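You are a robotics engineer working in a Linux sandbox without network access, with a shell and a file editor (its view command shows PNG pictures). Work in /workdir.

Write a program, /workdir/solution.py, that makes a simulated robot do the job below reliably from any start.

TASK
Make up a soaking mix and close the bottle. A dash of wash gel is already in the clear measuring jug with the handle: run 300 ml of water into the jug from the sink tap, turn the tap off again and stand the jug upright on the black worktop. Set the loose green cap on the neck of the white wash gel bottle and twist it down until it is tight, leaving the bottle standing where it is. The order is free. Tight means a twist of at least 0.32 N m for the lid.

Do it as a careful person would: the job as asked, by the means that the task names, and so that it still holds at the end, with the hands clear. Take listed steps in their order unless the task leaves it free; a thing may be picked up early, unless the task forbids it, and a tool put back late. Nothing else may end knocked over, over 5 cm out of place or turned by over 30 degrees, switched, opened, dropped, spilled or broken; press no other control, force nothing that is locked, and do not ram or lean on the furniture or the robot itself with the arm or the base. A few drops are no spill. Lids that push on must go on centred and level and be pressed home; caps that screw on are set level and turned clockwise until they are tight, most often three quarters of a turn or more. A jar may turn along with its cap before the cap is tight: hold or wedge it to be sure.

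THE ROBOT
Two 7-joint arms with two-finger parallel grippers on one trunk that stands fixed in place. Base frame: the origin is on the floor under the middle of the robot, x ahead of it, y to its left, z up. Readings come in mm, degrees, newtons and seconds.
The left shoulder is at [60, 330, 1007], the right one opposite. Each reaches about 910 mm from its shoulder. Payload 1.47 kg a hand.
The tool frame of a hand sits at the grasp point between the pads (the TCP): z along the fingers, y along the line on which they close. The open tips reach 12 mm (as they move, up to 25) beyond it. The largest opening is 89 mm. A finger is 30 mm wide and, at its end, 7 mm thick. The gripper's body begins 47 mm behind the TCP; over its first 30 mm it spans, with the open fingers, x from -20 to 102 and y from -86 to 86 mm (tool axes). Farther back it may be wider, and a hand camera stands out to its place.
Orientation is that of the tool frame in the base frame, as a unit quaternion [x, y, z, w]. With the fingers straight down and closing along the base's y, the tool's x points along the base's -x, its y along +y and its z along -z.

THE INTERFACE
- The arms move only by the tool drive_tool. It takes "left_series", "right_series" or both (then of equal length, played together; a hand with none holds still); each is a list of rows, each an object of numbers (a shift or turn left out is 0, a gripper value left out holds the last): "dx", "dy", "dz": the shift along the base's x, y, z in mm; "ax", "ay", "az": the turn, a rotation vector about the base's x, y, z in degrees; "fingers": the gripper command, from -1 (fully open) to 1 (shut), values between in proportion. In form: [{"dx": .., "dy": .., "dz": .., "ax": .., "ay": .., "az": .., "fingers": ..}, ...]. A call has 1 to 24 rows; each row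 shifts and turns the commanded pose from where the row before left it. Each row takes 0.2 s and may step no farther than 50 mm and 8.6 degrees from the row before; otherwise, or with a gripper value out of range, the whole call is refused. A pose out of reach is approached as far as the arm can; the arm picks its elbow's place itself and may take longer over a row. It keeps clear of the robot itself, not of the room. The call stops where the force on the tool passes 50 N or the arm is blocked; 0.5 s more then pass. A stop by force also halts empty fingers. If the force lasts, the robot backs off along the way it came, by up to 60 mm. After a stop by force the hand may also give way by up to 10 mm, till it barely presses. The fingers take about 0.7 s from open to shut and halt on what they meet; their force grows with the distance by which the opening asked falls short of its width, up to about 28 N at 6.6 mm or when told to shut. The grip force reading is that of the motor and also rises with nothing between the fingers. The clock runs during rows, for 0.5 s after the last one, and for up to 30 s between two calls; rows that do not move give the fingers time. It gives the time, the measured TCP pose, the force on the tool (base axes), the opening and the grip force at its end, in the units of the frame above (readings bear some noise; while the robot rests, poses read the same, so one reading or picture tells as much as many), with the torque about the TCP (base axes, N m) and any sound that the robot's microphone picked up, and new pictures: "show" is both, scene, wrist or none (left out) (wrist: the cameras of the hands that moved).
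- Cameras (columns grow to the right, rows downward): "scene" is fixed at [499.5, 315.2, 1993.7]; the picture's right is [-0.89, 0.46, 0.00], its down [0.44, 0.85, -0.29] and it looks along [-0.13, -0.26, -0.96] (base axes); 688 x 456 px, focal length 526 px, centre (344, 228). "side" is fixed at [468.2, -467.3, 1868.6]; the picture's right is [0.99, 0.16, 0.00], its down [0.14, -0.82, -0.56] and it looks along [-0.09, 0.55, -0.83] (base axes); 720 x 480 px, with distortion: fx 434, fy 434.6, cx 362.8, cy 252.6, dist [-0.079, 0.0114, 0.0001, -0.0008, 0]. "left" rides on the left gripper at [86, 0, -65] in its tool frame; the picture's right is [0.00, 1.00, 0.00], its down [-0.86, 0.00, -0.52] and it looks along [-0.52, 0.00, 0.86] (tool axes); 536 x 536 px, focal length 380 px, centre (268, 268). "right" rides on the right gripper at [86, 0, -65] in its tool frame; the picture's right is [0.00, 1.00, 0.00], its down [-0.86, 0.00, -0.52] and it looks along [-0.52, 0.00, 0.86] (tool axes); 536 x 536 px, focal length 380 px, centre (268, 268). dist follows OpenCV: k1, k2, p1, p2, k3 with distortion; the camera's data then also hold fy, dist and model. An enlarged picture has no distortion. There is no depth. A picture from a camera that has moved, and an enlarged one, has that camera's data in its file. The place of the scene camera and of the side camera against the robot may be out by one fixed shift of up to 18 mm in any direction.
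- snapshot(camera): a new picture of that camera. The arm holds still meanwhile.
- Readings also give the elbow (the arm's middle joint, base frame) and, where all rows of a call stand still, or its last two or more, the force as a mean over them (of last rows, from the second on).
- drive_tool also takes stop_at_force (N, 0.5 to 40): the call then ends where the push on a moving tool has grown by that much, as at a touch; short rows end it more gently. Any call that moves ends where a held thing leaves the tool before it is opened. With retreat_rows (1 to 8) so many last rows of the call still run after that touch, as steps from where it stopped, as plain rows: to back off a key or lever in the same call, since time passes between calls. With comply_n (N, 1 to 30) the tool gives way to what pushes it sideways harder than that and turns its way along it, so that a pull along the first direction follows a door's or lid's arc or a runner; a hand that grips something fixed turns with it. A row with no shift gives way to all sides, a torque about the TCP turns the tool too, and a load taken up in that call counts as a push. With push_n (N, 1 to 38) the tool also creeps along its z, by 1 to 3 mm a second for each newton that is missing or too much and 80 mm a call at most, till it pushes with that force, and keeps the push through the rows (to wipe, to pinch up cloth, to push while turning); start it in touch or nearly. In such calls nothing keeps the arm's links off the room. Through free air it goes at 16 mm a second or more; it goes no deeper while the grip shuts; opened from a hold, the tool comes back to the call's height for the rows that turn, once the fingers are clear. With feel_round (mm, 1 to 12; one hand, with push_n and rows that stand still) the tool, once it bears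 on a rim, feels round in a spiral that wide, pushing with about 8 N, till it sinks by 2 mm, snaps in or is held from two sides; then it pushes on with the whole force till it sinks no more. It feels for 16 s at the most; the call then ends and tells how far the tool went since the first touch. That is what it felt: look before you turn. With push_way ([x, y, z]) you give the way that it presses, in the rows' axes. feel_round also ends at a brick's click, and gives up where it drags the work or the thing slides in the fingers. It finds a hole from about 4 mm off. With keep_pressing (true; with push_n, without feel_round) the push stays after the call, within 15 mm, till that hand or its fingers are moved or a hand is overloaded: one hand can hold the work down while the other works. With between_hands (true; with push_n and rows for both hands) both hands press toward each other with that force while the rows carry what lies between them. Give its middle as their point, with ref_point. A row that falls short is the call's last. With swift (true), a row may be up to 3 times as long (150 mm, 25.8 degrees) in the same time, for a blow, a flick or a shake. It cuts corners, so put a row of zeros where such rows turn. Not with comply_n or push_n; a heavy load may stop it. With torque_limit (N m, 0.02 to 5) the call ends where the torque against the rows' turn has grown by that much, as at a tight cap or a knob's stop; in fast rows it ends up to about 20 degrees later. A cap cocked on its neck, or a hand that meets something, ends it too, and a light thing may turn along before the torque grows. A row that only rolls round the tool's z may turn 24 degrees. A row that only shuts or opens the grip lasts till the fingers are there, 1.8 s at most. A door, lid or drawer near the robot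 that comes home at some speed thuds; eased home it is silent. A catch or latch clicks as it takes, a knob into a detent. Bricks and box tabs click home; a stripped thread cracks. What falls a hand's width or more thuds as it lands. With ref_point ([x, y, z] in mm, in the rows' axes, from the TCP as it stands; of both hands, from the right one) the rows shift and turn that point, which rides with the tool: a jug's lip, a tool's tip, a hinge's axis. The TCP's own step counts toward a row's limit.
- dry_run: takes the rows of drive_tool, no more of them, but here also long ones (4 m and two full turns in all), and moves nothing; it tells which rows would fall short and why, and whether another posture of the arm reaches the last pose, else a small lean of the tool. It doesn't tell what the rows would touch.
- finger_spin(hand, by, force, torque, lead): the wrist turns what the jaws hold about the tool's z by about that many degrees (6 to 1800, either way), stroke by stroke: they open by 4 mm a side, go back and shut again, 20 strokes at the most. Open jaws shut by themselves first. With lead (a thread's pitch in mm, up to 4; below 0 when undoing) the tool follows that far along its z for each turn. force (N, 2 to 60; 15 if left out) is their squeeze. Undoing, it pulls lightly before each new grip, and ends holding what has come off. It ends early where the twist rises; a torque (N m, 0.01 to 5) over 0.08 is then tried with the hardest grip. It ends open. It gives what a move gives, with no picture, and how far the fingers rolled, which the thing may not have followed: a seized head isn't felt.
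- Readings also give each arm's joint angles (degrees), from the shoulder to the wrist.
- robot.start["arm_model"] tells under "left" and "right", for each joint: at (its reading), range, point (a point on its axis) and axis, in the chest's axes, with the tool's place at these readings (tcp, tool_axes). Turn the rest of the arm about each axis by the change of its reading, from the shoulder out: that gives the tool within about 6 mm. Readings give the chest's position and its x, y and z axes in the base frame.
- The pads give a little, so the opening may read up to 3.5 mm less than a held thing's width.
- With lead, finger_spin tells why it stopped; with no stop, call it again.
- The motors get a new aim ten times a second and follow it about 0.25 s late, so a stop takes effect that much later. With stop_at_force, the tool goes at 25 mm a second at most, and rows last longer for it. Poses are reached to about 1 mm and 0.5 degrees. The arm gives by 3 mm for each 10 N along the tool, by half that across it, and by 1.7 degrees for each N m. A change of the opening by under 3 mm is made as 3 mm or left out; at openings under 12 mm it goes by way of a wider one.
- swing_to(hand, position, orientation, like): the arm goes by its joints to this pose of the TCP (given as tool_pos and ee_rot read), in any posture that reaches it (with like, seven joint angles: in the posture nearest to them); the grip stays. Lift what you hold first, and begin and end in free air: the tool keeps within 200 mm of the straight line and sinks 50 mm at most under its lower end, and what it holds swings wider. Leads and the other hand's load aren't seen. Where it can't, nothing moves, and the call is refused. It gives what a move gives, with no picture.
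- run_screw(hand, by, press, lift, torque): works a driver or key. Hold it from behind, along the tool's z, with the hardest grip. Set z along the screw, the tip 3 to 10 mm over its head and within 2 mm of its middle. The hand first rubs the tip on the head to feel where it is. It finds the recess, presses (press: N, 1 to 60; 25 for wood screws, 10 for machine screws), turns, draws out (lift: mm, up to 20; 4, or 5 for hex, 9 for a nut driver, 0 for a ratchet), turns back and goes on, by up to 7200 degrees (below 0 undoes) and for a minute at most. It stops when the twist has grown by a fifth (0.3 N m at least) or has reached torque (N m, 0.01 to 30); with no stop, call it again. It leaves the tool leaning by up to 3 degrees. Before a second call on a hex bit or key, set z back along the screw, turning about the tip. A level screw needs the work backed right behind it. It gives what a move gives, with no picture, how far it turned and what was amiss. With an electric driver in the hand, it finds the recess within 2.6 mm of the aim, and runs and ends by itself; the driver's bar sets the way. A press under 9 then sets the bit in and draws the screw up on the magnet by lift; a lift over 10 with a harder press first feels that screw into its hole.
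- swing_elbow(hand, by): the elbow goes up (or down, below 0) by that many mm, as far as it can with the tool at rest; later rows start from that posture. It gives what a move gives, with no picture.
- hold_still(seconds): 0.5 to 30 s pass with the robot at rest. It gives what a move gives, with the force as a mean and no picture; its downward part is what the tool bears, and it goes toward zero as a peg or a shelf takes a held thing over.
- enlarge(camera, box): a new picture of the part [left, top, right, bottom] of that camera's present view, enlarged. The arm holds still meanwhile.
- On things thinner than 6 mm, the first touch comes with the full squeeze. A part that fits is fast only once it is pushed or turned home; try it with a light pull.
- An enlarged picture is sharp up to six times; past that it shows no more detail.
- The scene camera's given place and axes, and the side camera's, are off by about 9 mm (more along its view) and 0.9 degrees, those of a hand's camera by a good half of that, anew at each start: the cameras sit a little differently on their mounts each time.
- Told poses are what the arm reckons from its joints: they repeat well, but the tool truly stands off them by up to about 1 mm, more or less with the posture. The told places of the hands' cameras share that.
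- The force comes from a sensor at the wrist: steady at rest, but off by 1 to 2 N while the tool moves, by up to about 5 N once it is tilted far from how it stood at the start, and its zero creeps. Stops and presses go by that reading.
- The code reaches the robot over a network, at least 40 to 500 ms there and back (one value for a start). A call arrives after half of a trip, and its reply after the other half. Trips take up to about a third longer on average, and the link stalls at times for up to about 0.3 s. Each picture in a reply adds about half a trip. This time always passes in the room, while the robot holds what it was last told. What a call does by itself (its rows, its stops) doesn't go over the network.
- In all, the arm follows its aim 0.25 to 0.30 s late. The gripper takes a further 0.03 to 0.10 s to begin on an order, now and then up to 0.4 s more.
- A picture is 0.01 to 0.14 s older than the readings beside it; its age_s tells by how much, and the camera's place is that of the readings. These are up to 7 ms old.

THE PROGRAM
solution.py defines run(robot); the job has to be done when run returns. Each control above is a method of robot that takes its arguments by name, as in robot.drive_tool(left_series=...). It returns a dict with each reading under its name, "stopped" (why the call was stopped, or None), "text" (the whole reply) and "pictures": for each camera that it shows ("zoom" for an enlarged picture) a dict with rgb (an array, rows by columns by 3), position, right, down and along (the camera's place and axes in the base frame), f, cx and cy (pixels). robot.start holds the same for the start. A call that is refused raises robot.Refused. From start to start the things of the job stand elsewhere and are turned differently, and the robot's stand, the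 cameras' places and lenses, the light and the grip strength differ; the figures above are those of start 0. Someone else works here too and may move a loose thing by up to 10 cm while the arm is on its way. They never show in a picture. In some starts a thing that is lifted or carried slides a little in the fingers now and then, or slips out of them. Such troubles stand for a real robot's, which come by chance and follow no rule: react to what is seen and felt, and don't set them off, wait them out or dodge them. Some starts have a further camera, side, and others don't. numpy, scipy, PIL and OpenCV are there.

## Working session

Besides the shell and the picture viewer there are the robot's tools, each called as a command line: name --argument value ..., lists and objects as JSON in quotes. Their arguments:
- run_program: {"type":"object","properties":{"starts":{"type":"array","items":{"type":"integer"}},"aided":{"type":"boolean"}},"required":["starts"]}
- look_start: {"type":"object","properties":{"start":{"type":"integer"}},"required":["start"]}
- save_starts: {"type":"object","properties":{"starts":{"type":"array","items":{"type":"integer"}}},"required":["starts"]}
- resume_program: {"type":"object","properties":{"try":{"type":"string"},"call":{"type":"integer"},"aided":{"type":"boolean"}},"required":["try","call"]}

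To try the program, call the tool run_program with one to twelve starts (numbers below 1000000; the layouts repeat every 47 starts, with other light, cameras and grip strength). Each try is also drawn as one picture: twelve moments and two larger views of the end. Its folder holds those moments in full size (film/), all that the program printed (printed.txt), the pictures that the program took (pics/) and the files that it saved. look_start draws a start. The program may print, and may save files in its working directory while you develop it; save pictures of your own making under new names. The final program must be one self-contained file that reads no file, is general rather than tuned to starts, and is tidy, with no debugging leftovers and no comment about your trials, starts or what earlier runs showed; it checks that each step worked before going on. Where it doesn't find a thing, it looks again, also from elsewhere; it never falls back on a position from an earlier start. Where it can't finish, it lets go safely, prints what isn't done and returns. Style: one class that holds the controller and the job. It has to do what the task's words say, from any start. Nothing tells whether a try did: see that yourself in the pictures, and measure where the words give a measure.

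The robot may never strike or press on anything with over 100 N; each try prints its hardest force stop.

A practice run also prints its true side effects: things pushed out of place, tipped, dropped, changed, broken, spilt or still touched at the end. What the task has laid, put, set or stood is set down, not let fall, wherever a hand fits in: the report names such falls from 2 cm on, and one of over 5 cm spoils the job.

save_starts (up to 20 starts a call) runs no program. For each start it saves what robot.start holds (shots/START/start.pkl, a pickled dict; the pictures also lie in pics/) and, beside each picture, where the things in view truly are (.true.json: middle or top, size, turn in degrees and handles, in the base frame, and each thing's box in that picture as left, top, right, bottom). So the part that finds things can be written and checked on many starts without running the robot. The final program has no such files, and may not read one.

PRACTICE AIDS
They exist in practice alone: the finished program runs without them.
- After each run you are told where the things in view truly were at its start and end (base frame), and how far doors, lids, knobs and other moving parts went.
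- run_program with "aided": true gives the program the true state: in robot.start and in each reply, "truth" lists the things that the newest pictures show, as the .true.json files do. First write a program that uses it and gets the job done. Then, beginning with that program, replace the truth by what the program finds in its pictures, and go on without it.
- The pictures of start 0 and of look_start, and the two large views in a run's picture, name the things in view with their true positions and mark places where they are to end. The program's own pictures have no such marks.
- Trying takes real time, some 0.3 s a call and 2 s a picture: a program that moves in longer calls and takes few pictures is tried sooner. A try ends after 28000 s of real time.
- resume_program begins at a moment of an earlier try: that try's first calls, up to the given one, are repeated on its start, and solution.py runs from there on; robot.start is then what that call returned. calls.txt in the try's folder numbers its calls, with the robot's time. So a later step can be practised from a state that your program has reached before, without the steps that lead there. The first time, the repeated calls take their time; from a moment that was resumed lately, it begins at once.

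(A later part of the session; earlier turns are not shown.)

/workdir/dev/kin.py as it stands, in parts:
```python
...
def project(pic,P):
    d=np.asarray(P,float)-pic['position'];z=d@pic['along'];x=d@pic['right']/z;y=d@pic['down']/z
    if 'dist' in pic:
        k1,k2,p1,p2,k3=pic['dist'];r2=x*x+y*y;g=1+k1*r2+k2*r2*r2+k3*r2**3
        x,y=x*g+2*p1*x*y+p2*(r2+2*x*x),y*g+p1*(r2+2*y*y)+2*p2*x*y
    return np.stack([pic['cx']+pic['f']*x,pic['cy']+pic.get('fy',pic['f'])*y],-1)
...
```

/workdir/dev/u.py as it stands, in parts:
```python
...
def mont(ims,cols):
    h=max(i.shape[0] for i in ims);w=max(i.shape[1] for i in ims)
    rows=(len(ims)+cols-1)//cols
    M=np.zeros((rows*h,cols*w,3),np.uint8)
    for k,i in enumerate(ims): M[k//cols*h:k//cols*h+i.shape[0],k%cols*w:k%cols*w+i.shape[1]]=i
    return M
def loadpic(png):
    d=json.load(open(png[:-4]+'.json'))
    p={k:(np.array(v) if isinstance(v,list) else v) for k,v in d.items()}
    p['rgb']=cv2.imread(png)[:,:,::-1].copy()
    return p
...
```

```bash
cd /workdir; ls; ls runs | tail -30; cat src/a_head.py; cat src/c_ctrl.py
```

```text
dev
pics
runs
shots
solution.py
src
start0
002_start1
003_start1
004_start1
005_start1
006_start1
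007_start1
008_start1
009_start1
010_start2
011_start0
011_start1
011_start11
011_start14
011_start17
011_start18
011_start3
011_start4
011_start6
011_start8
"""Runs 300 ml of tap water into the measuring jug and screws the cap onto the wash gel bottle.

Lengths are in mm, angles in degrees, forces in N and torques in N m.
"""
import itertools

import cv2
import numpy as np
from scipy.ndimage import map_coordinates
from scipy.spatial.transform import Rotation

LEFT, RIGHT = "left", "right"
UP = np.array([0.0, 0.0, 1.0])
WORKTOP = 920.0

# The hand: its widest opening, and its camera's place and axes (right, down, along) in the tool frame.
OPEN = 88.8
CAMERA_PLACE = np.array([86.0, 0.0, -65.0])
CAMERA_AXES = np.array([[0.0, 1.0, 0.0], [-0.856, 0.0, -0.517], [-0.517, 0.0, 0.856]]).T


class Trouble(Exception):
    """A step could not be done."""


def unit(v):
    v = np.asarray(v, float)
    return v / np.maximum(np.linalg.norm(v, axis=-1, keepdims=True), 1e-9)


def heading(angle):
    """The level unit vector (or vectors) at this azimuth."""
    a = np.radians(angle)
    return np.stack([np.cos(a), np.sin(a), np.zeros_like(a)], -1)


def azimuth(v):
    return float(np.degrees(np.arctan2(v[1], v[0])))


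def turn(vector):
    """The rotation matrix of a rotation vector."""
    return cv2.Rodrigues(np.radians(np.asarray(vector, float)))[0]


def turn_between(start, end):
    """The rotation vector that takes one orientation to another."""
    return Rotation.from_matrix(end @ start.T).as_rotvec(degrees=True)


def axes_from(z, x):
    z = unit(z)
    x = unit(x - z * (x @ z))
    return np.array([x, np.cross(z, x), z]).T


def leaning(facing, tilt):
    """A tool that points down with its camera on the side `facing`, its tips swung that way by `tilt`."""
    a = np.radians(tilt)
    return axes_from(heading(facing) * np.sin(a) - UP * np.cos(a), heading(facing) * np.cos(a) + UP * np.sin(a))


def looking(eye, target, facing):
    """The tool pose that has its camera at `eye`, aimed at `target`, with the picture's top toward `facing`."""
    along = unit(np.subtract(target, eye))
    down = unit(along * (along @ heading(facing)) - heading(facing))
    axes = np.array([np.cross(down, along), down, along]).T @ CAMERA_AXES.T
    return np.asarray(eye, float) - axes @ CAMERA_PLACE, axes


def tip_depth(gap):
    """How far the finger tips reach past the TCP at this opening."""
    return np.sqrt(55.0 ** 2 - (gap / 2 - 9) ** 2) - 30.2


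def hand_balls(gap):
    """Balls (x, y, z, radius) in the tool frame that cover the hand at this opening."""
    tip = tip_depth(gap)
    balls = [(93, 0, -82, 22), (62, 0, -106, 13), (-45, 0, -102, 25), (0, 0, -170, 52), (0, 0, -215, 46),
             (0, 0, -252, 46)]
    for side in (-1, 1):
        for x in (-10, 10):
            balls.append((x, side * (gap / 2 + 3.5), tip - 6, 6))
            balls += [(x, side * (gap / 2 + 6.5), tip - back, 7.5) for back in (19, 31, 43)]
        balls += [(0, side * (gap / 2 + 12), tip - 56, 15), (0, side * (42 + 0.38 * gap), -46 - 0.25 * gap, 13),
                  (0, side * 30, -70, 29), (0, side * 26, -100, 34), (0, side * 20, -128, 40)]
    return np.array(balls + [(0, 0, -70, 28)], float)


def glide(start, end, step=35.0, swivel=7.0, long_way=False):
    """The poses from one pose to another: straight, with the tool's z swung and rolled evenly."""
    (p0, a0), (p1, a1) = start, end
    normal = np.cross(a0[:, 2], a1[:, 2])
    swing = unit(normal) * np.degrees(np.arctan2(np.linalg.norm(normal), a0[:, 2] @ a1[:, 2]))
    roll = azimuth((turn(swing) @ a0).T @ a1[:, 0])
    if long_way:
        roll -= np.copysign(360.0, roll)
    n = int(max(np.linalg.norm(p1 - p0) / step, np.hypot(np.linalg.norm(swing), roll) / swivel)) + 1
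    return [(p0 + (p1 - p0) * t, turn(swing * t) @ a0 @ turn(UP * roll * t)) for t in np.arange(1, n + 1) / n]


class SoakingMix:
    """The controller of both arms, and the job."""

    def __init__(self, robot):
        self.robot = robot
        self.state = robot.start
        chest, chest_axes = np.array(self.state["chest position"]), np.array(self.state["chest axes"])
        self.arms = {hand: dict(at=np.array(m["at"]), limits=np.array(m["range"]).T,
                                points=chest + np.array(m["point"]) @ chest_axes,
                                axes=unit(np.array(m["axis"]) @ chest_axes),
                                tcp=chest + np.array(m["tcp"]) @ chest_axes,
                                tool=(np.array(m["tool_axes"]) @ chest_axes).T)
                     for hand, m in robot.start["arm_model"].items()}

    # ---- Readings and plain moves

    def reading(self, hand, name):
        return np.array(self.state[f"{hand}_{name}"], float)

    def pose(self, hand):
        return self.reading(hand, "tool_pos"), Rotation.from_quat(self.reading(hand, "ee_rot")).as_matrix()

    def gap(self, hand):
        return float(self.reading(hand, "finger_gap"))

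    def drive(self, hand, rows, **options):
        """Plays rows of any number. Returns why they were stopped, or None."""
        for first in range(0, len(rows), 24):
            self.state = self.robot.drive_tool(**{f"{hand}_series": rows[first:first + 24]}, **options)
            if self.state["stopped"]:
                break
        return self.state["stopped"]

    @staticmethod
    def row(shift=(0, 0, 0), rotation=(0, 0, 0)):
        return dict(zip(("dx", "dy", "dz", "ax", "ay", "az"), map(float, (*shift, *rotation))))

    def follow(self, hand, poses, **options):
        """Goes through these poses and lets the arm settle. Returns why it was stopped, or None."""
        poses = [self.pose(hand)] + list(poses)
        rows = [self.row(p1 - p0, turn_between(a0, a1)) for (p0, a0), (p1, a1) in zip(poses, poses[1:])]
        stopped = self.drive(hand, rows, **options)
        self.rest()
        return stopped

    def rest(self, seconds=0.5):
        self.state = self.robot.hold_still(seconds=seconds)

    def set_fingers(self, hand, gap):
        self.drive(hand, [dict(fingers=float(np.clip(1 - 2 * gap / OPEN, -1, 1)))])

    # ---- Kinematics

    def forward(self, hand, joints):
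        """The tool's place and axes, and each joint's point and axis, at these joint angles."""
        arm = self.arms[hand]
        rotation, shift, points, axes = np.eye(3), np.zeros(3), [], []
        for point, axis, angle in zip(arm["points"], arm["axes"], joints - arm["at"]):
            points.append(rotation @ point + shift)
            axes.append(rotation @ axis)
            rotation = rotation @ turn(axis * angle)
            shift = points[-1] - rotation @ point
        return rotation @ arm["tcp"] + shift, rotation @ arm["tool"], np.array(points), np.array(axes)

    def inverse(self, hand, pose, joints):
        """Joint angles near these that reach the pose, well inside their ranges, or None."""
        low, high = self.arms[hand]["limits"] + [[8], [-8]]
        low[3] = ELBOW_STRAIGHT
        for _ in range(30):
            place, tool, points, axes = self.forward(hand, joints)
            miss = np.r_[(pose[0] - place) / 300, cv2.Rodrigues(pose[1] @ tool.T)[0].ravel()]
            if np.abs(miss).max() < 2e-3:
                return joints
            jacobian = np.r_[np.cross(axes, place - points).T / 300, axes.T]
            if joints[3] <= low[3] and (np.linalg.pinv(jacobian) @ miss)[3] < 0:
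                jacobian[:, 3] = 0
            step = np.degrees(jacobian.T @ np.linalg.solve(jacobian @ jacobian.T + 5e-4 * np.eye(6), miss))
            joints = np.clip(joints + step * min(1, 20 / np.abs(step).max()), low, high)
        return None

    def track(self, hand, poses, joints):
        """The joint angles along these poses, or None where the arm cannot follow them smoothly."""
        found = []
        for pose in poses:
            found.append(self.inverse(hand, pose, joints))
            if found[-1] is None or np.abs(found[-1] - joints).max() > 35:
                return None
            joints = found[-1]
        return found
```

```bash
cd /workdir; cat dev/kin.py dev/ex.py dev/u.py; cat /tmp/t.py
```

```text
import numpy as np
from scipy.spatial.transform import Rotation as Rot
def rodr(a,t):
    K=np.array([[0,-a[2],a[1]],[a[2],0,-a[0]],[-a[1],a[0],0]])
    return np.eye(3)+np.sin(t)*K+(1-np.cos(t))*K@K
class Arm:
    def __init__(s,m,chest):
        s.at=np.array(m['at']);s.rng=np.array(m['range']);s.pt=np.array(m['point'])+chest
        s.ax=np.array(m['axis']);s.ax/=np.linalg.norm(s.ax,axis=1)[:,None]
        s.tcp=np.array(m['tcp'])+chest;s.R=np.array(m['tool_axes']).T
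    def fk(s,q):
        R=np.eye(3);t=np.zeros(3);P=[];A=[]
        for i in range(7):
            P.append(R@s.pt[i]+t);A.append(R@s.ax[i])
            r=rodr(s.ax[i],np.radians(q[i]-s.at[i]))
            t=t+R@(s.pt[i]-r@s.pt[i]);R=R@r
        return R@s.tcp+t,R@s.R,np.array(P),np.array(A)
    def ik(s,p,R,q0,it=100,margin=3):
        q=np.array(q0,float)
        for k in range(it):
            p1,R1,P,A=s.fk(q)
            e=np.r_[(p-p1)/300,Rot.from_matrix(R@R1.T).as_rotvec()]
            if np.abs(e).max()<3e-4: return q,True
            J=np.r_[np.cross(A,p1-P).T/300,A.T]
            dq=np.degrees(J.T@np.linalg.solve(J@J.T+1e-3*np.eye(6),e))
            dq*=min(1,15/np.abs(dq).max())
            q=np.clip(q+dq,s.rng[:,0]+margin,s.rng[:,1]-margin)
        return q,False
def frame(z,x):
    z=np.array(z,float);z/=np.linalg.norm(z);x=np.array(x,float);x=x-z*(x@z);x/=np.linalg.norm(x)
    return np.array([x,np.cross(z,x),z]).T
def project(pic,P):
    d=np.asarray(P,float)-pic['position'];z=d@pic['along'];x=d@pic['right']/z;y=d@pic['down']/z
    if 'dist' in pic:
        k1,k2,p1,p2,k3=pic['dist'];r2=x*x+y*y;g=1+k1*r2+k2*r2*r2+k3*r2**3
        x,y=x*g+2*p1*x*y+p2*(r2+2*x*x),y*g+p1*(r2+2*y*y)+2*p2*x*y
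    return np.stack([pic['cx']+pic['f']*x,pic['cy']+pic.get('fy',pic['f'])*y],-1)
def ray(pic,u,v):
    d=pic['along']+pic['right']*(u-pic['cx'])/pic['f']+pic['down']*(v-pic['cy'])/pic['f']
    return d/np.linalg.norm(d)
def onz(pic,u,v,z):
    d=ray(pic,u,v);return pic['position']+d*(z-pic['position'][2])/d[2]
def tri(obs):
    A=np.zeros((3,3));b=np.zeros(3)
    for pic,u,v in obs:
        d=ray(pic,u,v);M=np.eye(3)-np.outer(d,d);A+=M;b+=M@pic['position']
    p=np.linalg.solve(A,b)
    return p,[np.round(project(pic,p)-(u,v),1) for pic,u,v in obs]
CAM_P=np.array([86.,0,-65]);CAM_R=np.array([[0,1,0],[-.856,0,-.517],[-.517,0,.856]]).T
def cam_pose(c,t,up=(0,0,1)):
    a=np.array(t,float)-c;a/=np.linalg.norm(a);d=-np.array(up,float);d-=a*(a@d);d/=np.linalg.norm(d)
    R=np.array([np.cross(d,a),d,a]).T@CAM_R.T
    return np.array(c)-R@CAM_P,R
class X:
    def __init__(s,robot):
        s.r=robot;s.st=robot.start
    def up(s,r):
        if 'time' in r: s.st=r
        if r.get('stopped'): print('STOPPED',r['stopped'])
        return r
    def pose(s,h): return np.array(s.st[h+'_tool_pos']),Rot.from_quat(s.st[h+'_ee_rot']).as_matrix()
    def show(s,h,tag=''):
        st=s.st;print(tag,'t',st['time'],h,st[h+'_tool_pos'],st[h+'_ee_rot'],'F',st[h+'_wrist_force'],st.get(h+'_mean force'),'T',st[h+'_wrist_torque'],'gap',st[h+'_finger_gap'],st[h+'_grasp_force'],'q',st[h+'_joint angles'],st.get('sound',''))
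    def swing(s,h,p,R,like=None):
        kw={} if like is None else dict(like=[float(v) for v in like])
        return s.up(s.r.swing_to(hand=h,position=[float(v) for v in p],orientation=[float(v) for v in Rot.from_matrix(R).as_quat()],**kw))
    def move(s,h,p=None,R=None,step=40,ang=7,fingers=None,**kw):
        p0,R0=s.pose(h)
        d=np.zeros(3) if p is None else np.array(p,float)-p0
        w=np.zeros(3) if R is None else np.degrees(Rot.from_matrix(R@R0.T).as_rotvec())
        n=max(1,int(np.ceil(max(np.linalg.norm(d)/step,np.linalg.norm(w)/ang))))
        row=dict(zip(('dx','dy','dz','ax','ay','az'),map(float,np.r_[d,w]/n)))
        if fingers is not None: row['fingers']=fingers
        while n>0:
            k=min(n,24);n-=k
            r=s.up(s.r.drive_tool(**{h+'_series':[row]*k},**kw))
            if r['stopped']: break
        return r
    def rel(s,h,d,**kw): return s.move(h,s.pose(h)[0]+d,**kw)
    def grip(s,h,f): return s.up(s.r.drive_tool(**{h+'_series':[dict(fingers=f)]}))
    def tr(s,*names):
        print('      ',[(t['name'],t['centre'],t.get('yaw',t.get('now')),t.get('tilt')) for t in s.st.get('truth',[]) if any(n in t['name'] for n in names)])
def Rz(a): return Rot.from_euler('z',a,degrees=True).as_matrix()
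D=np.diag([-1.,1,-1])
import pickle,json,glob,numpy as np,cv2,sys,os
def mont(ims,cols):
    h=max(i.shape[0] for i in ims);w=max(i.shape[1] for i in ims)
    rows=(len(ims)+cols-1)//cols
    M=np.zeros((rows*h,cols*w,3),np.uint8)
    for k,i in enumerate(ims): M[k//cols*h:k//cols*h+i.shape[0],k%cols*w:k%cols*w+i.shape[1]]=i
    return M
def loadpic(png):
    d=json.load(open(png[:-4]+'.json'))
    p={k:(np.array(v) if isinstance(v,list) else v) for k,v in d.items()}
    p['rgb']=cv2.imread(png)[:,:,::-1].copy()
    return p
if __name__=='__main__':
    out=sys.argv[1];cols=int(sys.argv[2]);ims=[]
    for f in sys.argv[3:]:
        im=cv2.imread(f); cv2.putText(im,os.path.basename(f)[:-4],(5,18),0,0.6,(0,255,255),1); ims.append(im)
    cv2.imwrite(out,mont(ims,cols))

ELBOW_STRAIGHT=30
import json
def run(robot):
    j=SoakingMix(robot);log=[]
    def look(h,eye,t,facing):
        goal=looking(eye,t,facing)
        for lw in(False,True):
            poses=glide(j.pose(h),goal,long_way=lw);q=j.track(h,poses,j.reading(h,'joint angles'))
            if q is not None: break
        else:
            print('no way',eye);return
        s=j.follow(h,poses)
        print(h,s,np.round(j.pose(h)[0]-goal[0],1),np.round(q[-1]),j.reading(h,'joint angles'))
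        r=robot.snapshot(camera=h);log.append(dict(hand=h,pos=j.state[h+'_tool_pos'],rot=j.state[h+'_ee_rot'],gap=j.gap(h),truth=r['truth']))
    for h,p in((RIGHT,(380,-330,1320)),(LEFT,(380,300,1320))):
        j.follow(h,glide(j.pose(h),(np.array(p,float),j.pose(h)[1])))
    look(RIGHT,(470,-260,1430),(600,-230,920),0)
    look(RIGHT,(560,-400,1420),(690,-240,920),15)
    look(LEFT,(420,380,1420),(450,390,920),0)
    look(LEFT,(580,390,1390),(630,400,920),0)
    look(LEFT,(580,130,1390),(630,100,920),-20)
    look(LEFT,(420,110,1420),(450,80,920),-20)
    json.dump(log,open('log.json','w'))
```

```bash
cd /workdir; ls runs/011_start8 runs/011_start8/pics; python3 dev/u.py /tmp/m.png 3 runs/011_start8/pics/*_left.png runs/011_start8/pics/*_right.png; python3 -c "
import json
l=json.load(open('runs/011_start8/log.json'))
for t in l[2]['truth']: print(t)
"
```

```text
runs/011_start8:
calls.txt
film
film.png
log.json
pics
printed.txt
solution.py

runs/011_start8/pics:
000_left.json
000_left.png
000_right.json
000_right.png
000_scene.json
000_scene.png
010_right.json
010_right.png
014_right.json
014_right.png
019_left.json
019_left.png
023_left.json
023_left.png
027_left.json
027_left.png
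030_left.json
030_left.png
{'name': 'measuring jug', 'centre': [448.0, 74.0, 985.0], 'size': [151.0, 107.0, 130.0], 'yaw': 98.0, 'tilt': 0, 'foot_top_z': [920.0, 1050.0]}
{'name': 'black worktop', 'top': [630.0, 650.0, 920.0], 'size': [1240.0, 540.0], 'yaw': -90.0}
{'name': 'wash gel bottle', 'centre': [580.0, 55.0, 1019.0], 'size': [66.0, 66.0, 198.0], 'yaw': -131.0, 'tilt': 0, 'foot_top_z': [920.0, 1118.0]}
{'name': 'sink tap', 'centre': [774.0, -283.0, 997.0], 'handles': [[721.0, -285.0, 1020.0]], 'moves': 'turns', 'axis': [0.0, 1.0, 0.0], 'pivot': [791.0, -269.0, 992.0], 'now': -0.0, 'shut_open': [0.0, 50.0]}
{'name': 'lid', 'centre': [570.0, 350.0, 928.0], 'size': [38.0, 38.0, 16.0], 'yaw': -90.0, 'tilt': 0, 'foot_top_z': [920.0, 936.0]}
{'name': 'laundry soap bar', 'centre': [805.0, -385.0, 969.0], 'size': [92.0, 58.0, 42.0], 'yaw': -95.0, 'tilt': 0, 'foot_top_z': [948.0, 990.0]}
```

View /tmp/m.png

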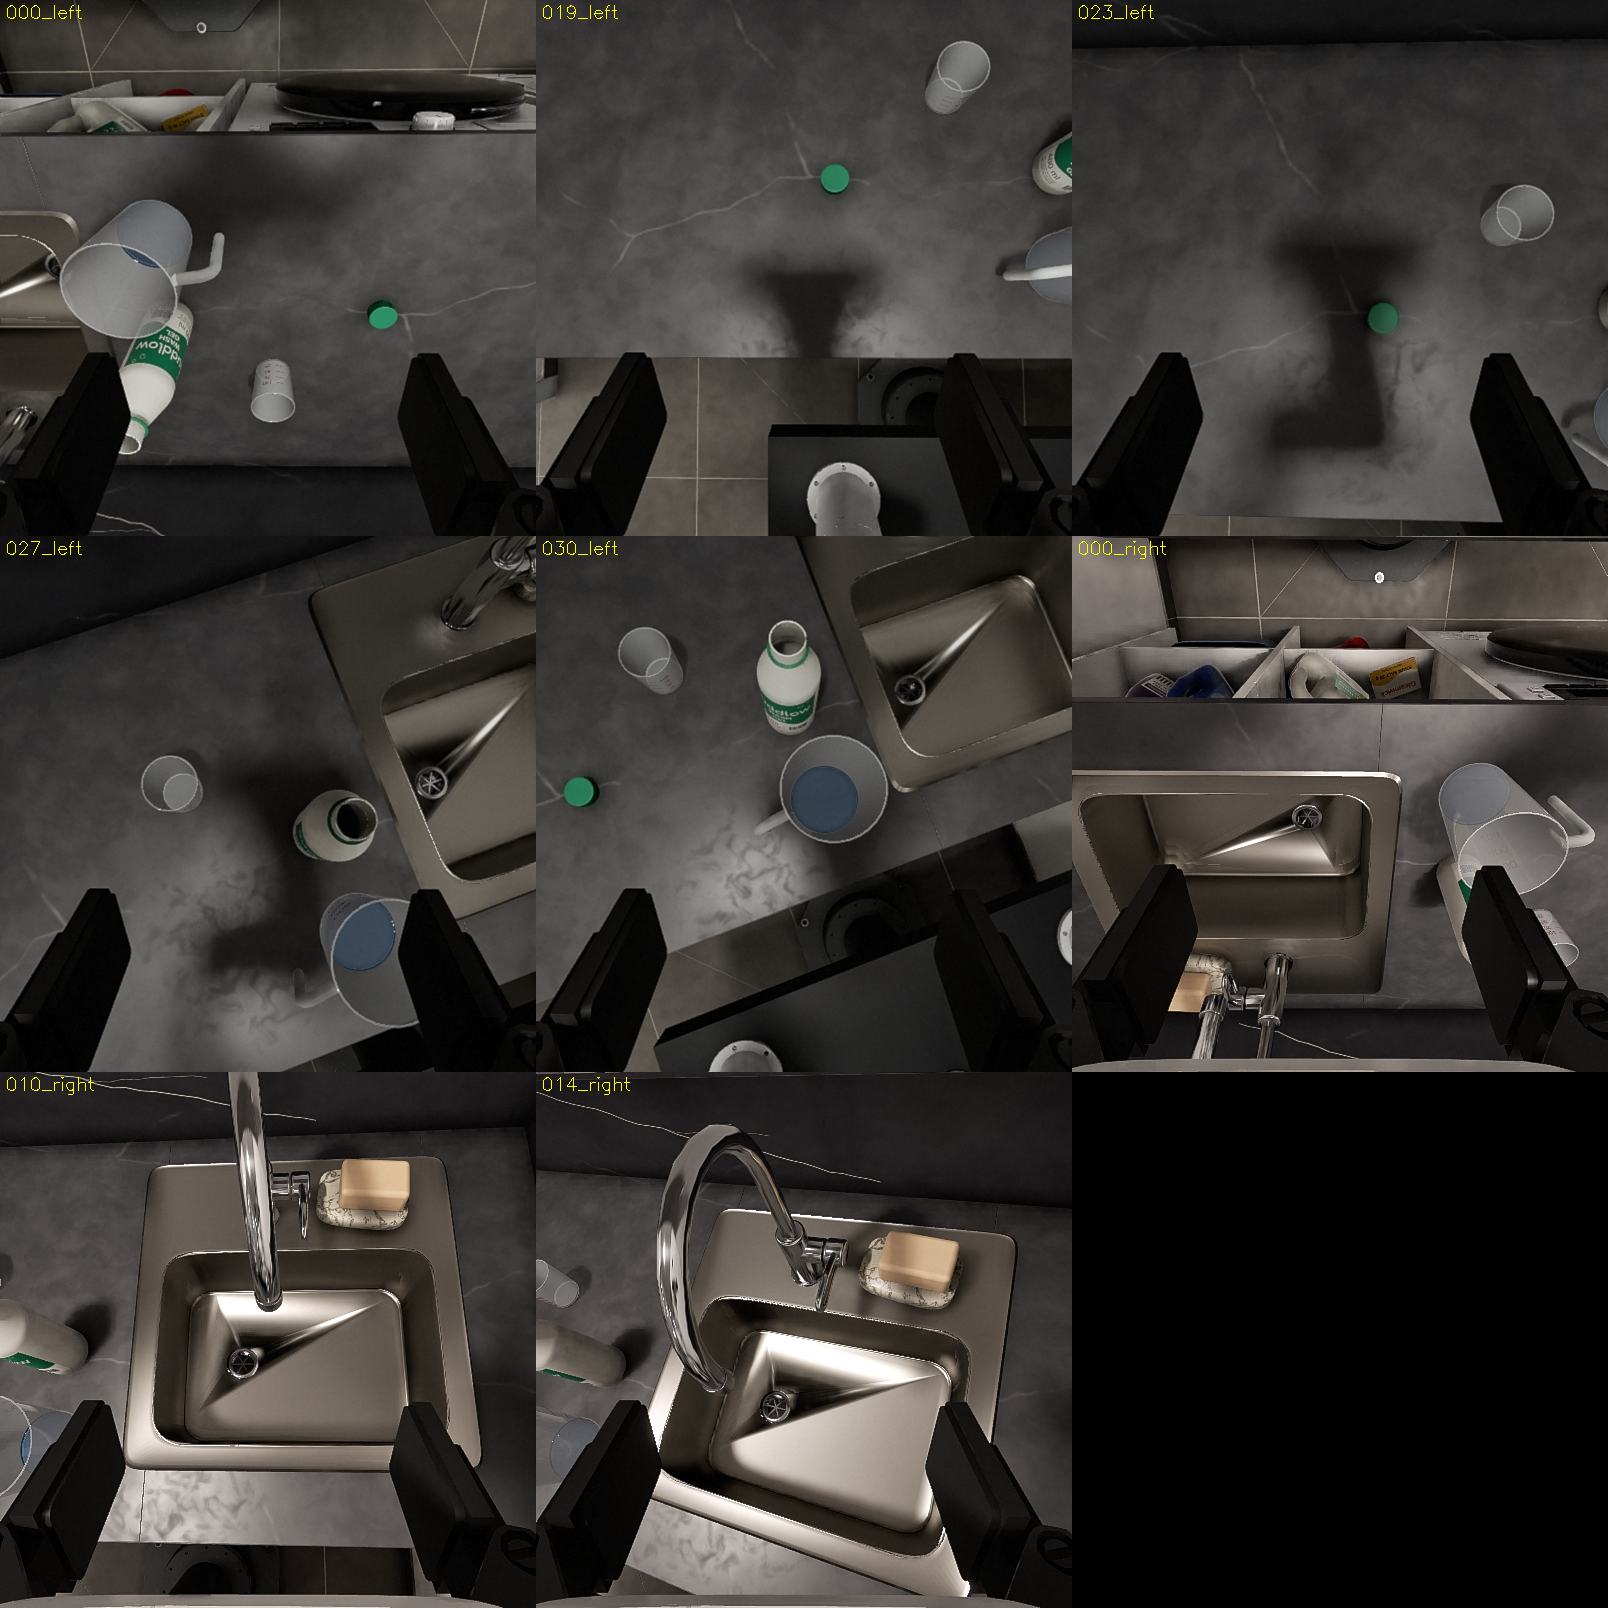

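```bash
cd /workdir; ls runs/005_start1/pics/*.png runs/008_start1/pics/*.png | xargs -n1 basename | tr '\n' ' '; python3 dev/u.py /tmp/m.png 3 $(ls runs/005_start1/pics/*_left.png | tail -n +2 | head -6); python3 - <<'E'
import json,glob,numpy as np,pickle
for s in range(20):
    T={}
    for f in glob.glob(f'shots/{s}/pics/*.true.json'):
        d=json.load(open(f))
        for t in (d if isinstance(d,list) else d.get('things',d.get('truth',[]))): T[t['name']]=t
    b=np.array(T['wash gel bottle']['centre'][:2]) if 'wash gel bottle' in T else np.zeros(2)
    print(s,b,'R',round(np.hypot(*(b-(60,-330)))),'L',round(np.hypot(*(b-(60,330)))),'cap',T.get('lid',{}).get('centre'),'jug',T.get('measuring jug',{}).get('centre'),T.get('measuring jug',{}).get('yaw'),'cup',[t['centre'] for n,t in T.items() if 'cup' in n])
st=pickle.load(open('shots/1/start.pkl','rb'));print(st['arm_model']['left'])
E
```

```text
000_left.png 000_right.png 000_scene.png 000_side.png 002_left.png 005_left.png 009_left.png 014_left.png 015_zoom.png 016_zoom.png 019_zoom.png 045_zoom.png 000_left.png 000_right.png 000_scene.png 000_side.png 005_left.png 014_right.png 015_right.png 015_scene.png 017_left.png 017_scene.png 032_right.png 032_scene.png 040_left.png 0 [402. 340.] R 752 L 342 cap None jug [523.0, 69.0, 985.0] 83.0 cup []
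1 [588. 476.] R 964 L 548 cap None jug [577.0, 69.0, 985.0] -10.0 cup []
2 [578. 263.] R 787 L 522 cap [570.0, 350.0, 928.0] jug [519.0, 112.0, 985.0] -168.0 cup []
3 [625. 461.] R 972 L 580 cap [520.0, 400.0, 928.0] jug [508.0, 117.0, 985.0] 59.0 cup []
4 [508. 296.] R 770 L 449 cap None jug [579.0, 36.0, 985.0] 37.0 cup []
5 [520. 167.] R 677 L 488 cap None jug [494.0, 7.0, 985.0] -65.0 cup []
6 [699. 413.] R 980 L 644 cap [570.0, 400.0, 928.0] jug [610.0, 103.0, 985.0] -96.0 cup []
7 [435. 445.] R 861 L 392 cap None jug [353.0, 121.0, 985.0] 87.0 cup []
8 [580.  55.] R 647 L 588 cap [570.0, 350.0, 928.0] jug [448.0, 74.0, 985.0] 98.0 cup []
9 [445. 351.] R 782 L 386 cap None jug [595.0, 75.0, 985.0] -20.0 cup []
10 [546. 389.] R 868 L 490 cap [570.0, 300.0, 928.0] jug [573.0, 5.0, 985.0] 120.0 cup [[666.0, 150.0, 955.0]]
11 [333.   4.] R 431 L 425 cap [520.0, 300.0, 928.0] jug [636.0, 12.0, 985.0] 146.0 cup [[614.0, 150.0, 955.0]]
12 [671. 341.] R 908 L 611 cap None jug [639.0, 65.0, 985.0] -115.0 cup []
13 [472. 211.] R 680 L 429 cap [570.0, 350.0, 928.0] jug [393.0, 69.0, 985.0] 90.0 cup [[618.0, 200.0, 955.0]]
14 [607. 131.] R 715 L 582 cap None jug [688.0, -35.0, 985.0] -82.0 cup []
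15 [475. 213.] R 683 L 431 cap None jug [786.0, -1.0, 985.0] 97.0 cup []
16 [600. 263.] R 802 L 544 cap [520.0, 300.0, 928.0] jug [468.0, 177.0, 985.0] -87.0 cup [[589.0, 150.0, 955.0]]
17 [461. 306.] R 752 L 402 cap [570.0, 300.0, 928.0] jug [441.0, -11.0, 985.0] -11.0 cup [[711.0, 150.0, 955.0]]
18 [717. 407.] R 987 L 661 cap [570.0, 350.0, 928.0] jug [723.0, 50.0, 985.0] 37.0 cup []
19 [491. 144.] R 641 L 469 cap [520.0, 300.0, 928.0] jug [385.0, -4.0, 985.0] 175.0 cup [[621.0, 150.0, 955.0]]
{'at': [73.82, -32.88, -25.28, 83.35, -16.77, 125.74, -137.67], 'range': [[-175.0, 175.0], [-116.0, 118.0], [-175.0, 175.0], [-3.0, 181.0], [-175.0, 175.0], [-95.0, 178.0], [-175.0, 175.0]], 'point': [[60.0, 330.0, 0.0], [60.0, 330.0, 0.0], [15.7, 482.8, 246.1], [48.3, 450.7, 271.8], [236.6, 309.5, 532.4], [236.6, 309.5, 532.4], [293.1, 258.5, 435.5]], 'axis': [[0.0, 0.0, -1.0], [0.9604, 0.2787, 0.0], [0.1513, -0.5214, -0.8398], [0.7684, 0.5965, -0.2319], [-0.6001, 0.5457, -0.5849], [0.6716, 0.7409, 0.0022], [-0.0022, -0.0009, 1.0]], 'slides': [False, False, False, False, False, False, False], 'tcp': [293.5, 258.6, 285.7], 'tool_axes': [[-1.0, -0.0025, -0.0022], [-0.0025, 1.0, 0.0009], [0.0022, 0.0009, -1.0]]}
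```

View /tmp/m.png

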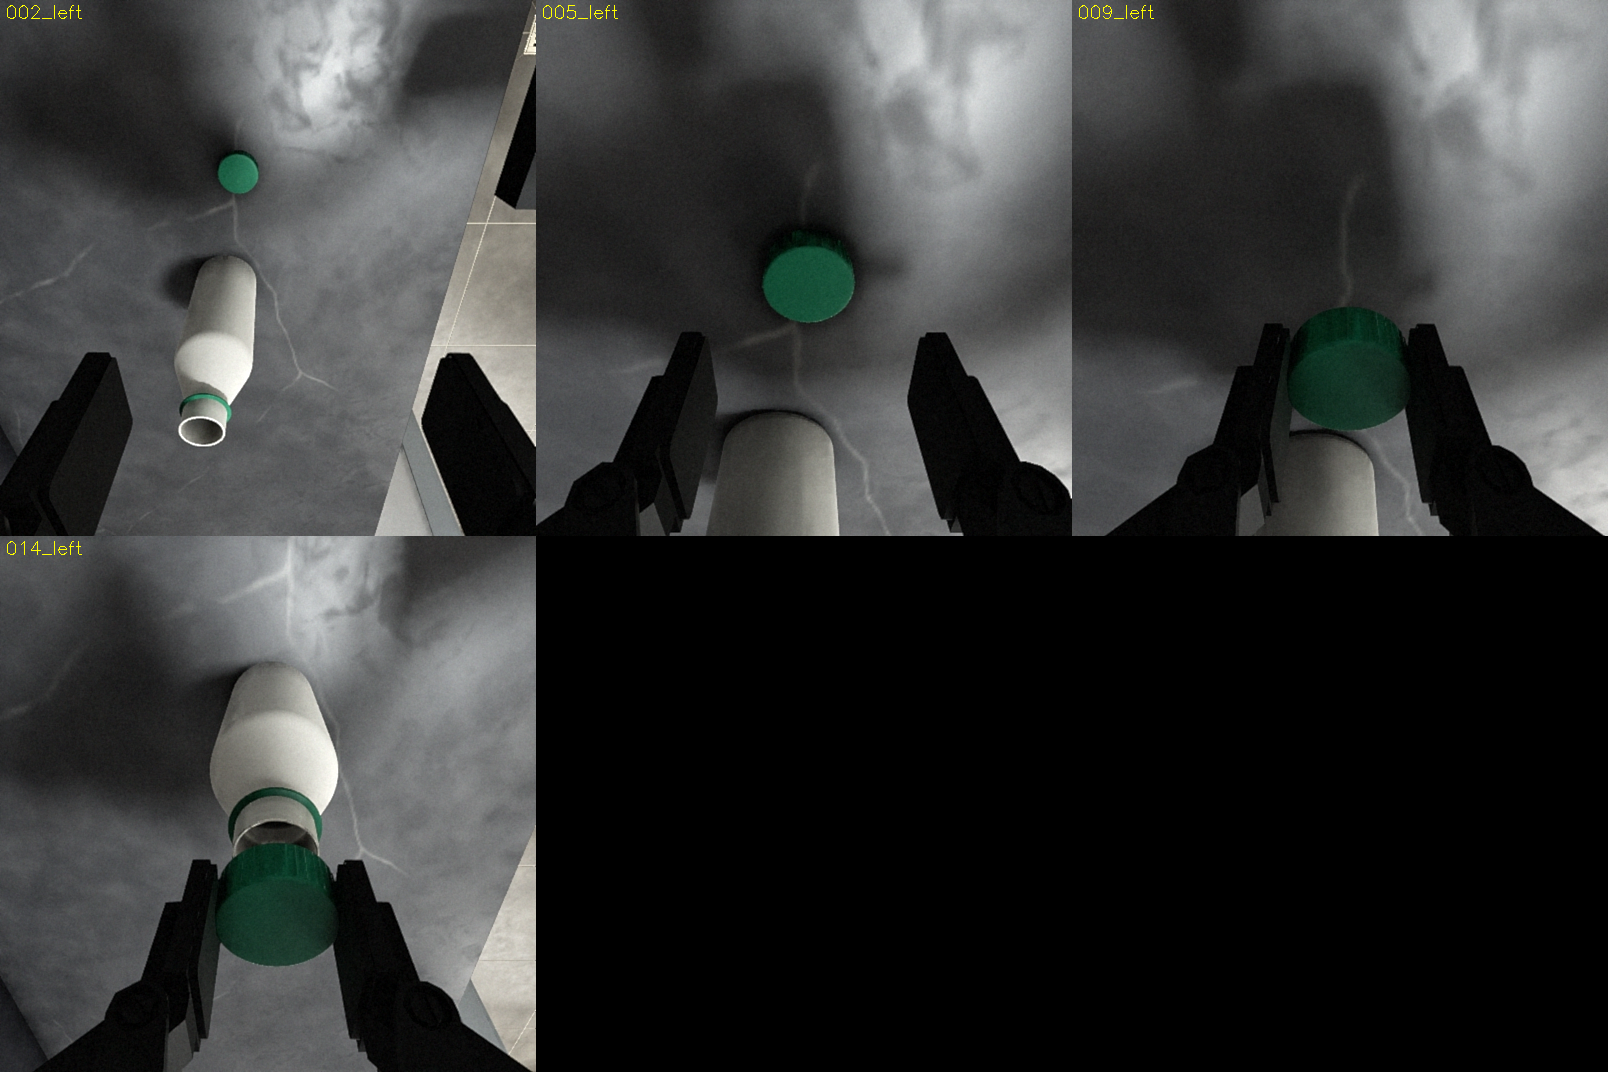

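```bash
cd /workdir; python3 - <<'E'
import sys;sys.path.insert(0,'dev')
import numpy as np,cv2,json
from u import *;from kin import *
# bottle profile from a side-ish view, using truth
log=json.load(open('runs/011_start8/log.json'))
p=loadpic('runs/011_start8/pics/000_left.png')
p2=loadpic('runs/005_start1/pics/002_left.png');p3=loadpic('runs/005_start1/pics/014_left.png')
ims=[]
for pic,c in((p2,(588,476)),(p3,(588,476))):
    im=cv2.resize(pic['rgb'][:,:,::-1],None,fx=3,fy=3,interpolation=cv2.INTER_CUBIC)
    for r,z in((33,920),(33,1050),(20,1098),(16.5,1118)):
        a=np.radians(np.arange(0,360,10));P=np.c_[c[0]+r*np.cos(a),c[1]+r*np.sin(a),np.full(36,z)]
        for u,v in project(pic,P): cv2.circle(im,(int(u*3+1),int(v*3+1)),1,(0,0,255),-1)
    u,v=project(pic,(*c,1050))
    ims.append(im[max(0,int(v*3)-400):int(v*3)+400,int(u*3)-300:int(u*3)+300])
cv2.imwrite('/tmp/m.png',mont(ims,2))
E
tail -c 1500 runs/008_start1/printed.txt; cat runs/009_start1/solution.py | tail -40
```

```text
-0.2] gap 32.7 25.4 q [-18.1, 25.1, 9.6, 92.7, 64.0, 58.4, -22.4] 
       [('sink tap', [775.0, -283.0, 999.0], 7.7, None)]
    40.7 [-0.21, -0.03, -1.41] [-0.03, 0.08, 0.05] {'stopped': None}
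    41.7 [-0.22, -0.02, -1.53] [-0.06, 0.07, 0.04] {'stopped': None}
open t 42.5 right [725.5, -284.5, 1020.3] [0.859, -0.178, 0.134, -0.462] F [-5.6, 0.6, -2.0] None T [-0.5, 0.09, -0.23] gap 32.3 25.2 q [-17.5, 26.0, 9.0, 90.3, 61.4, 60.2, -17.7] 
       [('sink tap', [775.0, -283.0, 1000.0], 10.6, None)]
    43.7 [-0.22, -0.04, -1.79] [-0.04, 0.07, 0.06] {'stopped': None}
    44.7 [-0.22, -0.04, -1.97] [-0.07, 0.09, 0.04] {'stopped': None}
shut t 46.1 right [721.3, -284.4, 1007.5] [0.841, -0.135, 0.219, -0.476] F [-5.3, 0.8, 0.6] None T [-0.44, 0.22, -0.32] gap 32.7 25.1 q [-19.8, 23.2, 11.8, 98.9, 72.8, 53.9, -36.6] 
       [('measuring jug', [588.0, -247.0, 997.0], -11.0, 3), ('sink tap', [774.0, -283.0, 997.0], -0.0, None)]
 t 47.7 left [530.7, -273.7, 1059.6] [0.868, -0.358, 0.317, 0.13] F [-0.2, 0.0, -2.1] [-0.22, -0.02, -2.08] T [-0.06, 0.1, 0.05] gap 8.9 24.5 q [72.2, 34.6, -26.9, 74.9, 15.2, 34.1, 0.4] 
 t 49.2 left [530.7, -273.7, 1059.6] [0.868, -0.358, 0.317, 0.13] F [-0.3, -0.1, -2.1] [-0.23, -0.04, -2.07] T [-0.04, 0.09, 0.06] gap 8.9 25.0 q [72.2, 34.6, -26.9, 74.9, 15.2, 34.1, 0.4] 
 t 50.8 left [530.7, -273.7, 1059.6] [0.868, -0.358, 0.317, 0.13] F [-0.3, 0.0, -2.1] [-0.23, -0.03, -2.07] T [-0.06, 0.09, 0.05] gap 8.9 24.9 q [72.2, 34.6, -26.9, 74.9, 15.2, 34.1, 0.5] 
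    def __init__(s,robot):
        s.r=robot;s.st=robot.start
    def up(s,r):
        if 'time' in r: s.st=r
        if r.get('stopped'): print('STOPPED',r['stopped'])
        return r
    def pose(s,h): return np.array(s.st[h+'_tool_pos']),Rot.from_quat(s.st[h+'_ee_rot']).as_matrix()
    def show(s,h,tag=''):
        st=s.st;print(tag,'t',st['time'],h,st[h+'_tool_pos'],st[h+'_ee_rot'],'F',st[h+'_wrist_force'],st.get(h+'_mean force'),'T',st[h+'_wrist_torque'],'gap',st[h+'_finger_gap'],st[h+'_grasp_force'],'q',st[h+'_joint angles'],st.get('sound',''))
    def swing(s,h,p,R,like=None):
        kw={} if like is None else dict(like=[float(v) for v in like])
        return s.up(s.r.swing_to(hand=h,position=[float(v) for v in p],orientation=[float(v) for v in Rot.from_matrix(R).as_quat()],**kw))
    def move(s,h,p=None,R=None,step=40,ang=7,fingers=None,**kw):
        p0,R0=s.pose(h)
        d=np.zeros(3) if p is None else np.array(p,float)-p0
        w=np.zeros(3) if R is None else np.degrees(Rot.from_matrix(R@R0.T).as_rotvec())
        n=max(1,int(np.ceil(max(np.linalg.norm(d)/step,np.linalg.norm(w)/ang))))
        row=dict(zip(('dx','dy','dz','ax','ay','az'),map(float,np.r_[d,w]/n)))
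        if fingers is not None: row['fingers']=fingers
        while n>0:
            k=min(n,24);n-=k
            r=s.up(s.r.drive_tool(**{h+'_series':[row]*k},**kw))
            if r['stopped']: break
        return r
    def rel(s,h,d,**kw): return s.move(h,s.pose(h)[0]+d,**kw)
    def grip(s,h,f): return s.up(s.r.drive_tool(**{h+'_series':[dict(fingers=f)]}))
    def tr(s,*names):
        print('      ',[(t['name'],t['centre'],t.get('yaw',t.get('now')),t.get('tilt')) for t in s.st.get('truth',[]) if any(n in t['name'] for n in names)])
def Rz(a): return Rot.from_euler('z',a,degrees=True).as_matrix()
D=np.diag([-1.,1,-1])
def run(robot):
    x=X(robot);h='left'
    for d in [(1,0),(2,0),(3,0),(-1,0),(-2,0),(-3,0),(0,1),(0,2),(0,3),(0,-1),(0,-2),(0,-3)]:
        B=[t for t in x.st['truth'] if 'bottle' in t['name']][0]['centre']
        p=np.array([B[0]+d[0],B[1]+d[1],1150.])
        x.move(h,p);x.move(h,p)
        p0=x.pose(h)[0]
        r=x.up(robot.drive_tool(left_series=[dict(dz=-1.5)]*14,stop_at_force=2))
        print(d,B,p0,x.pose(h)[0],r['left_wrist_force']);x.tr('lid','bottle')
        x.rel(h,(0,0,1150-x.pose(h)[0][2]),step=4)
```

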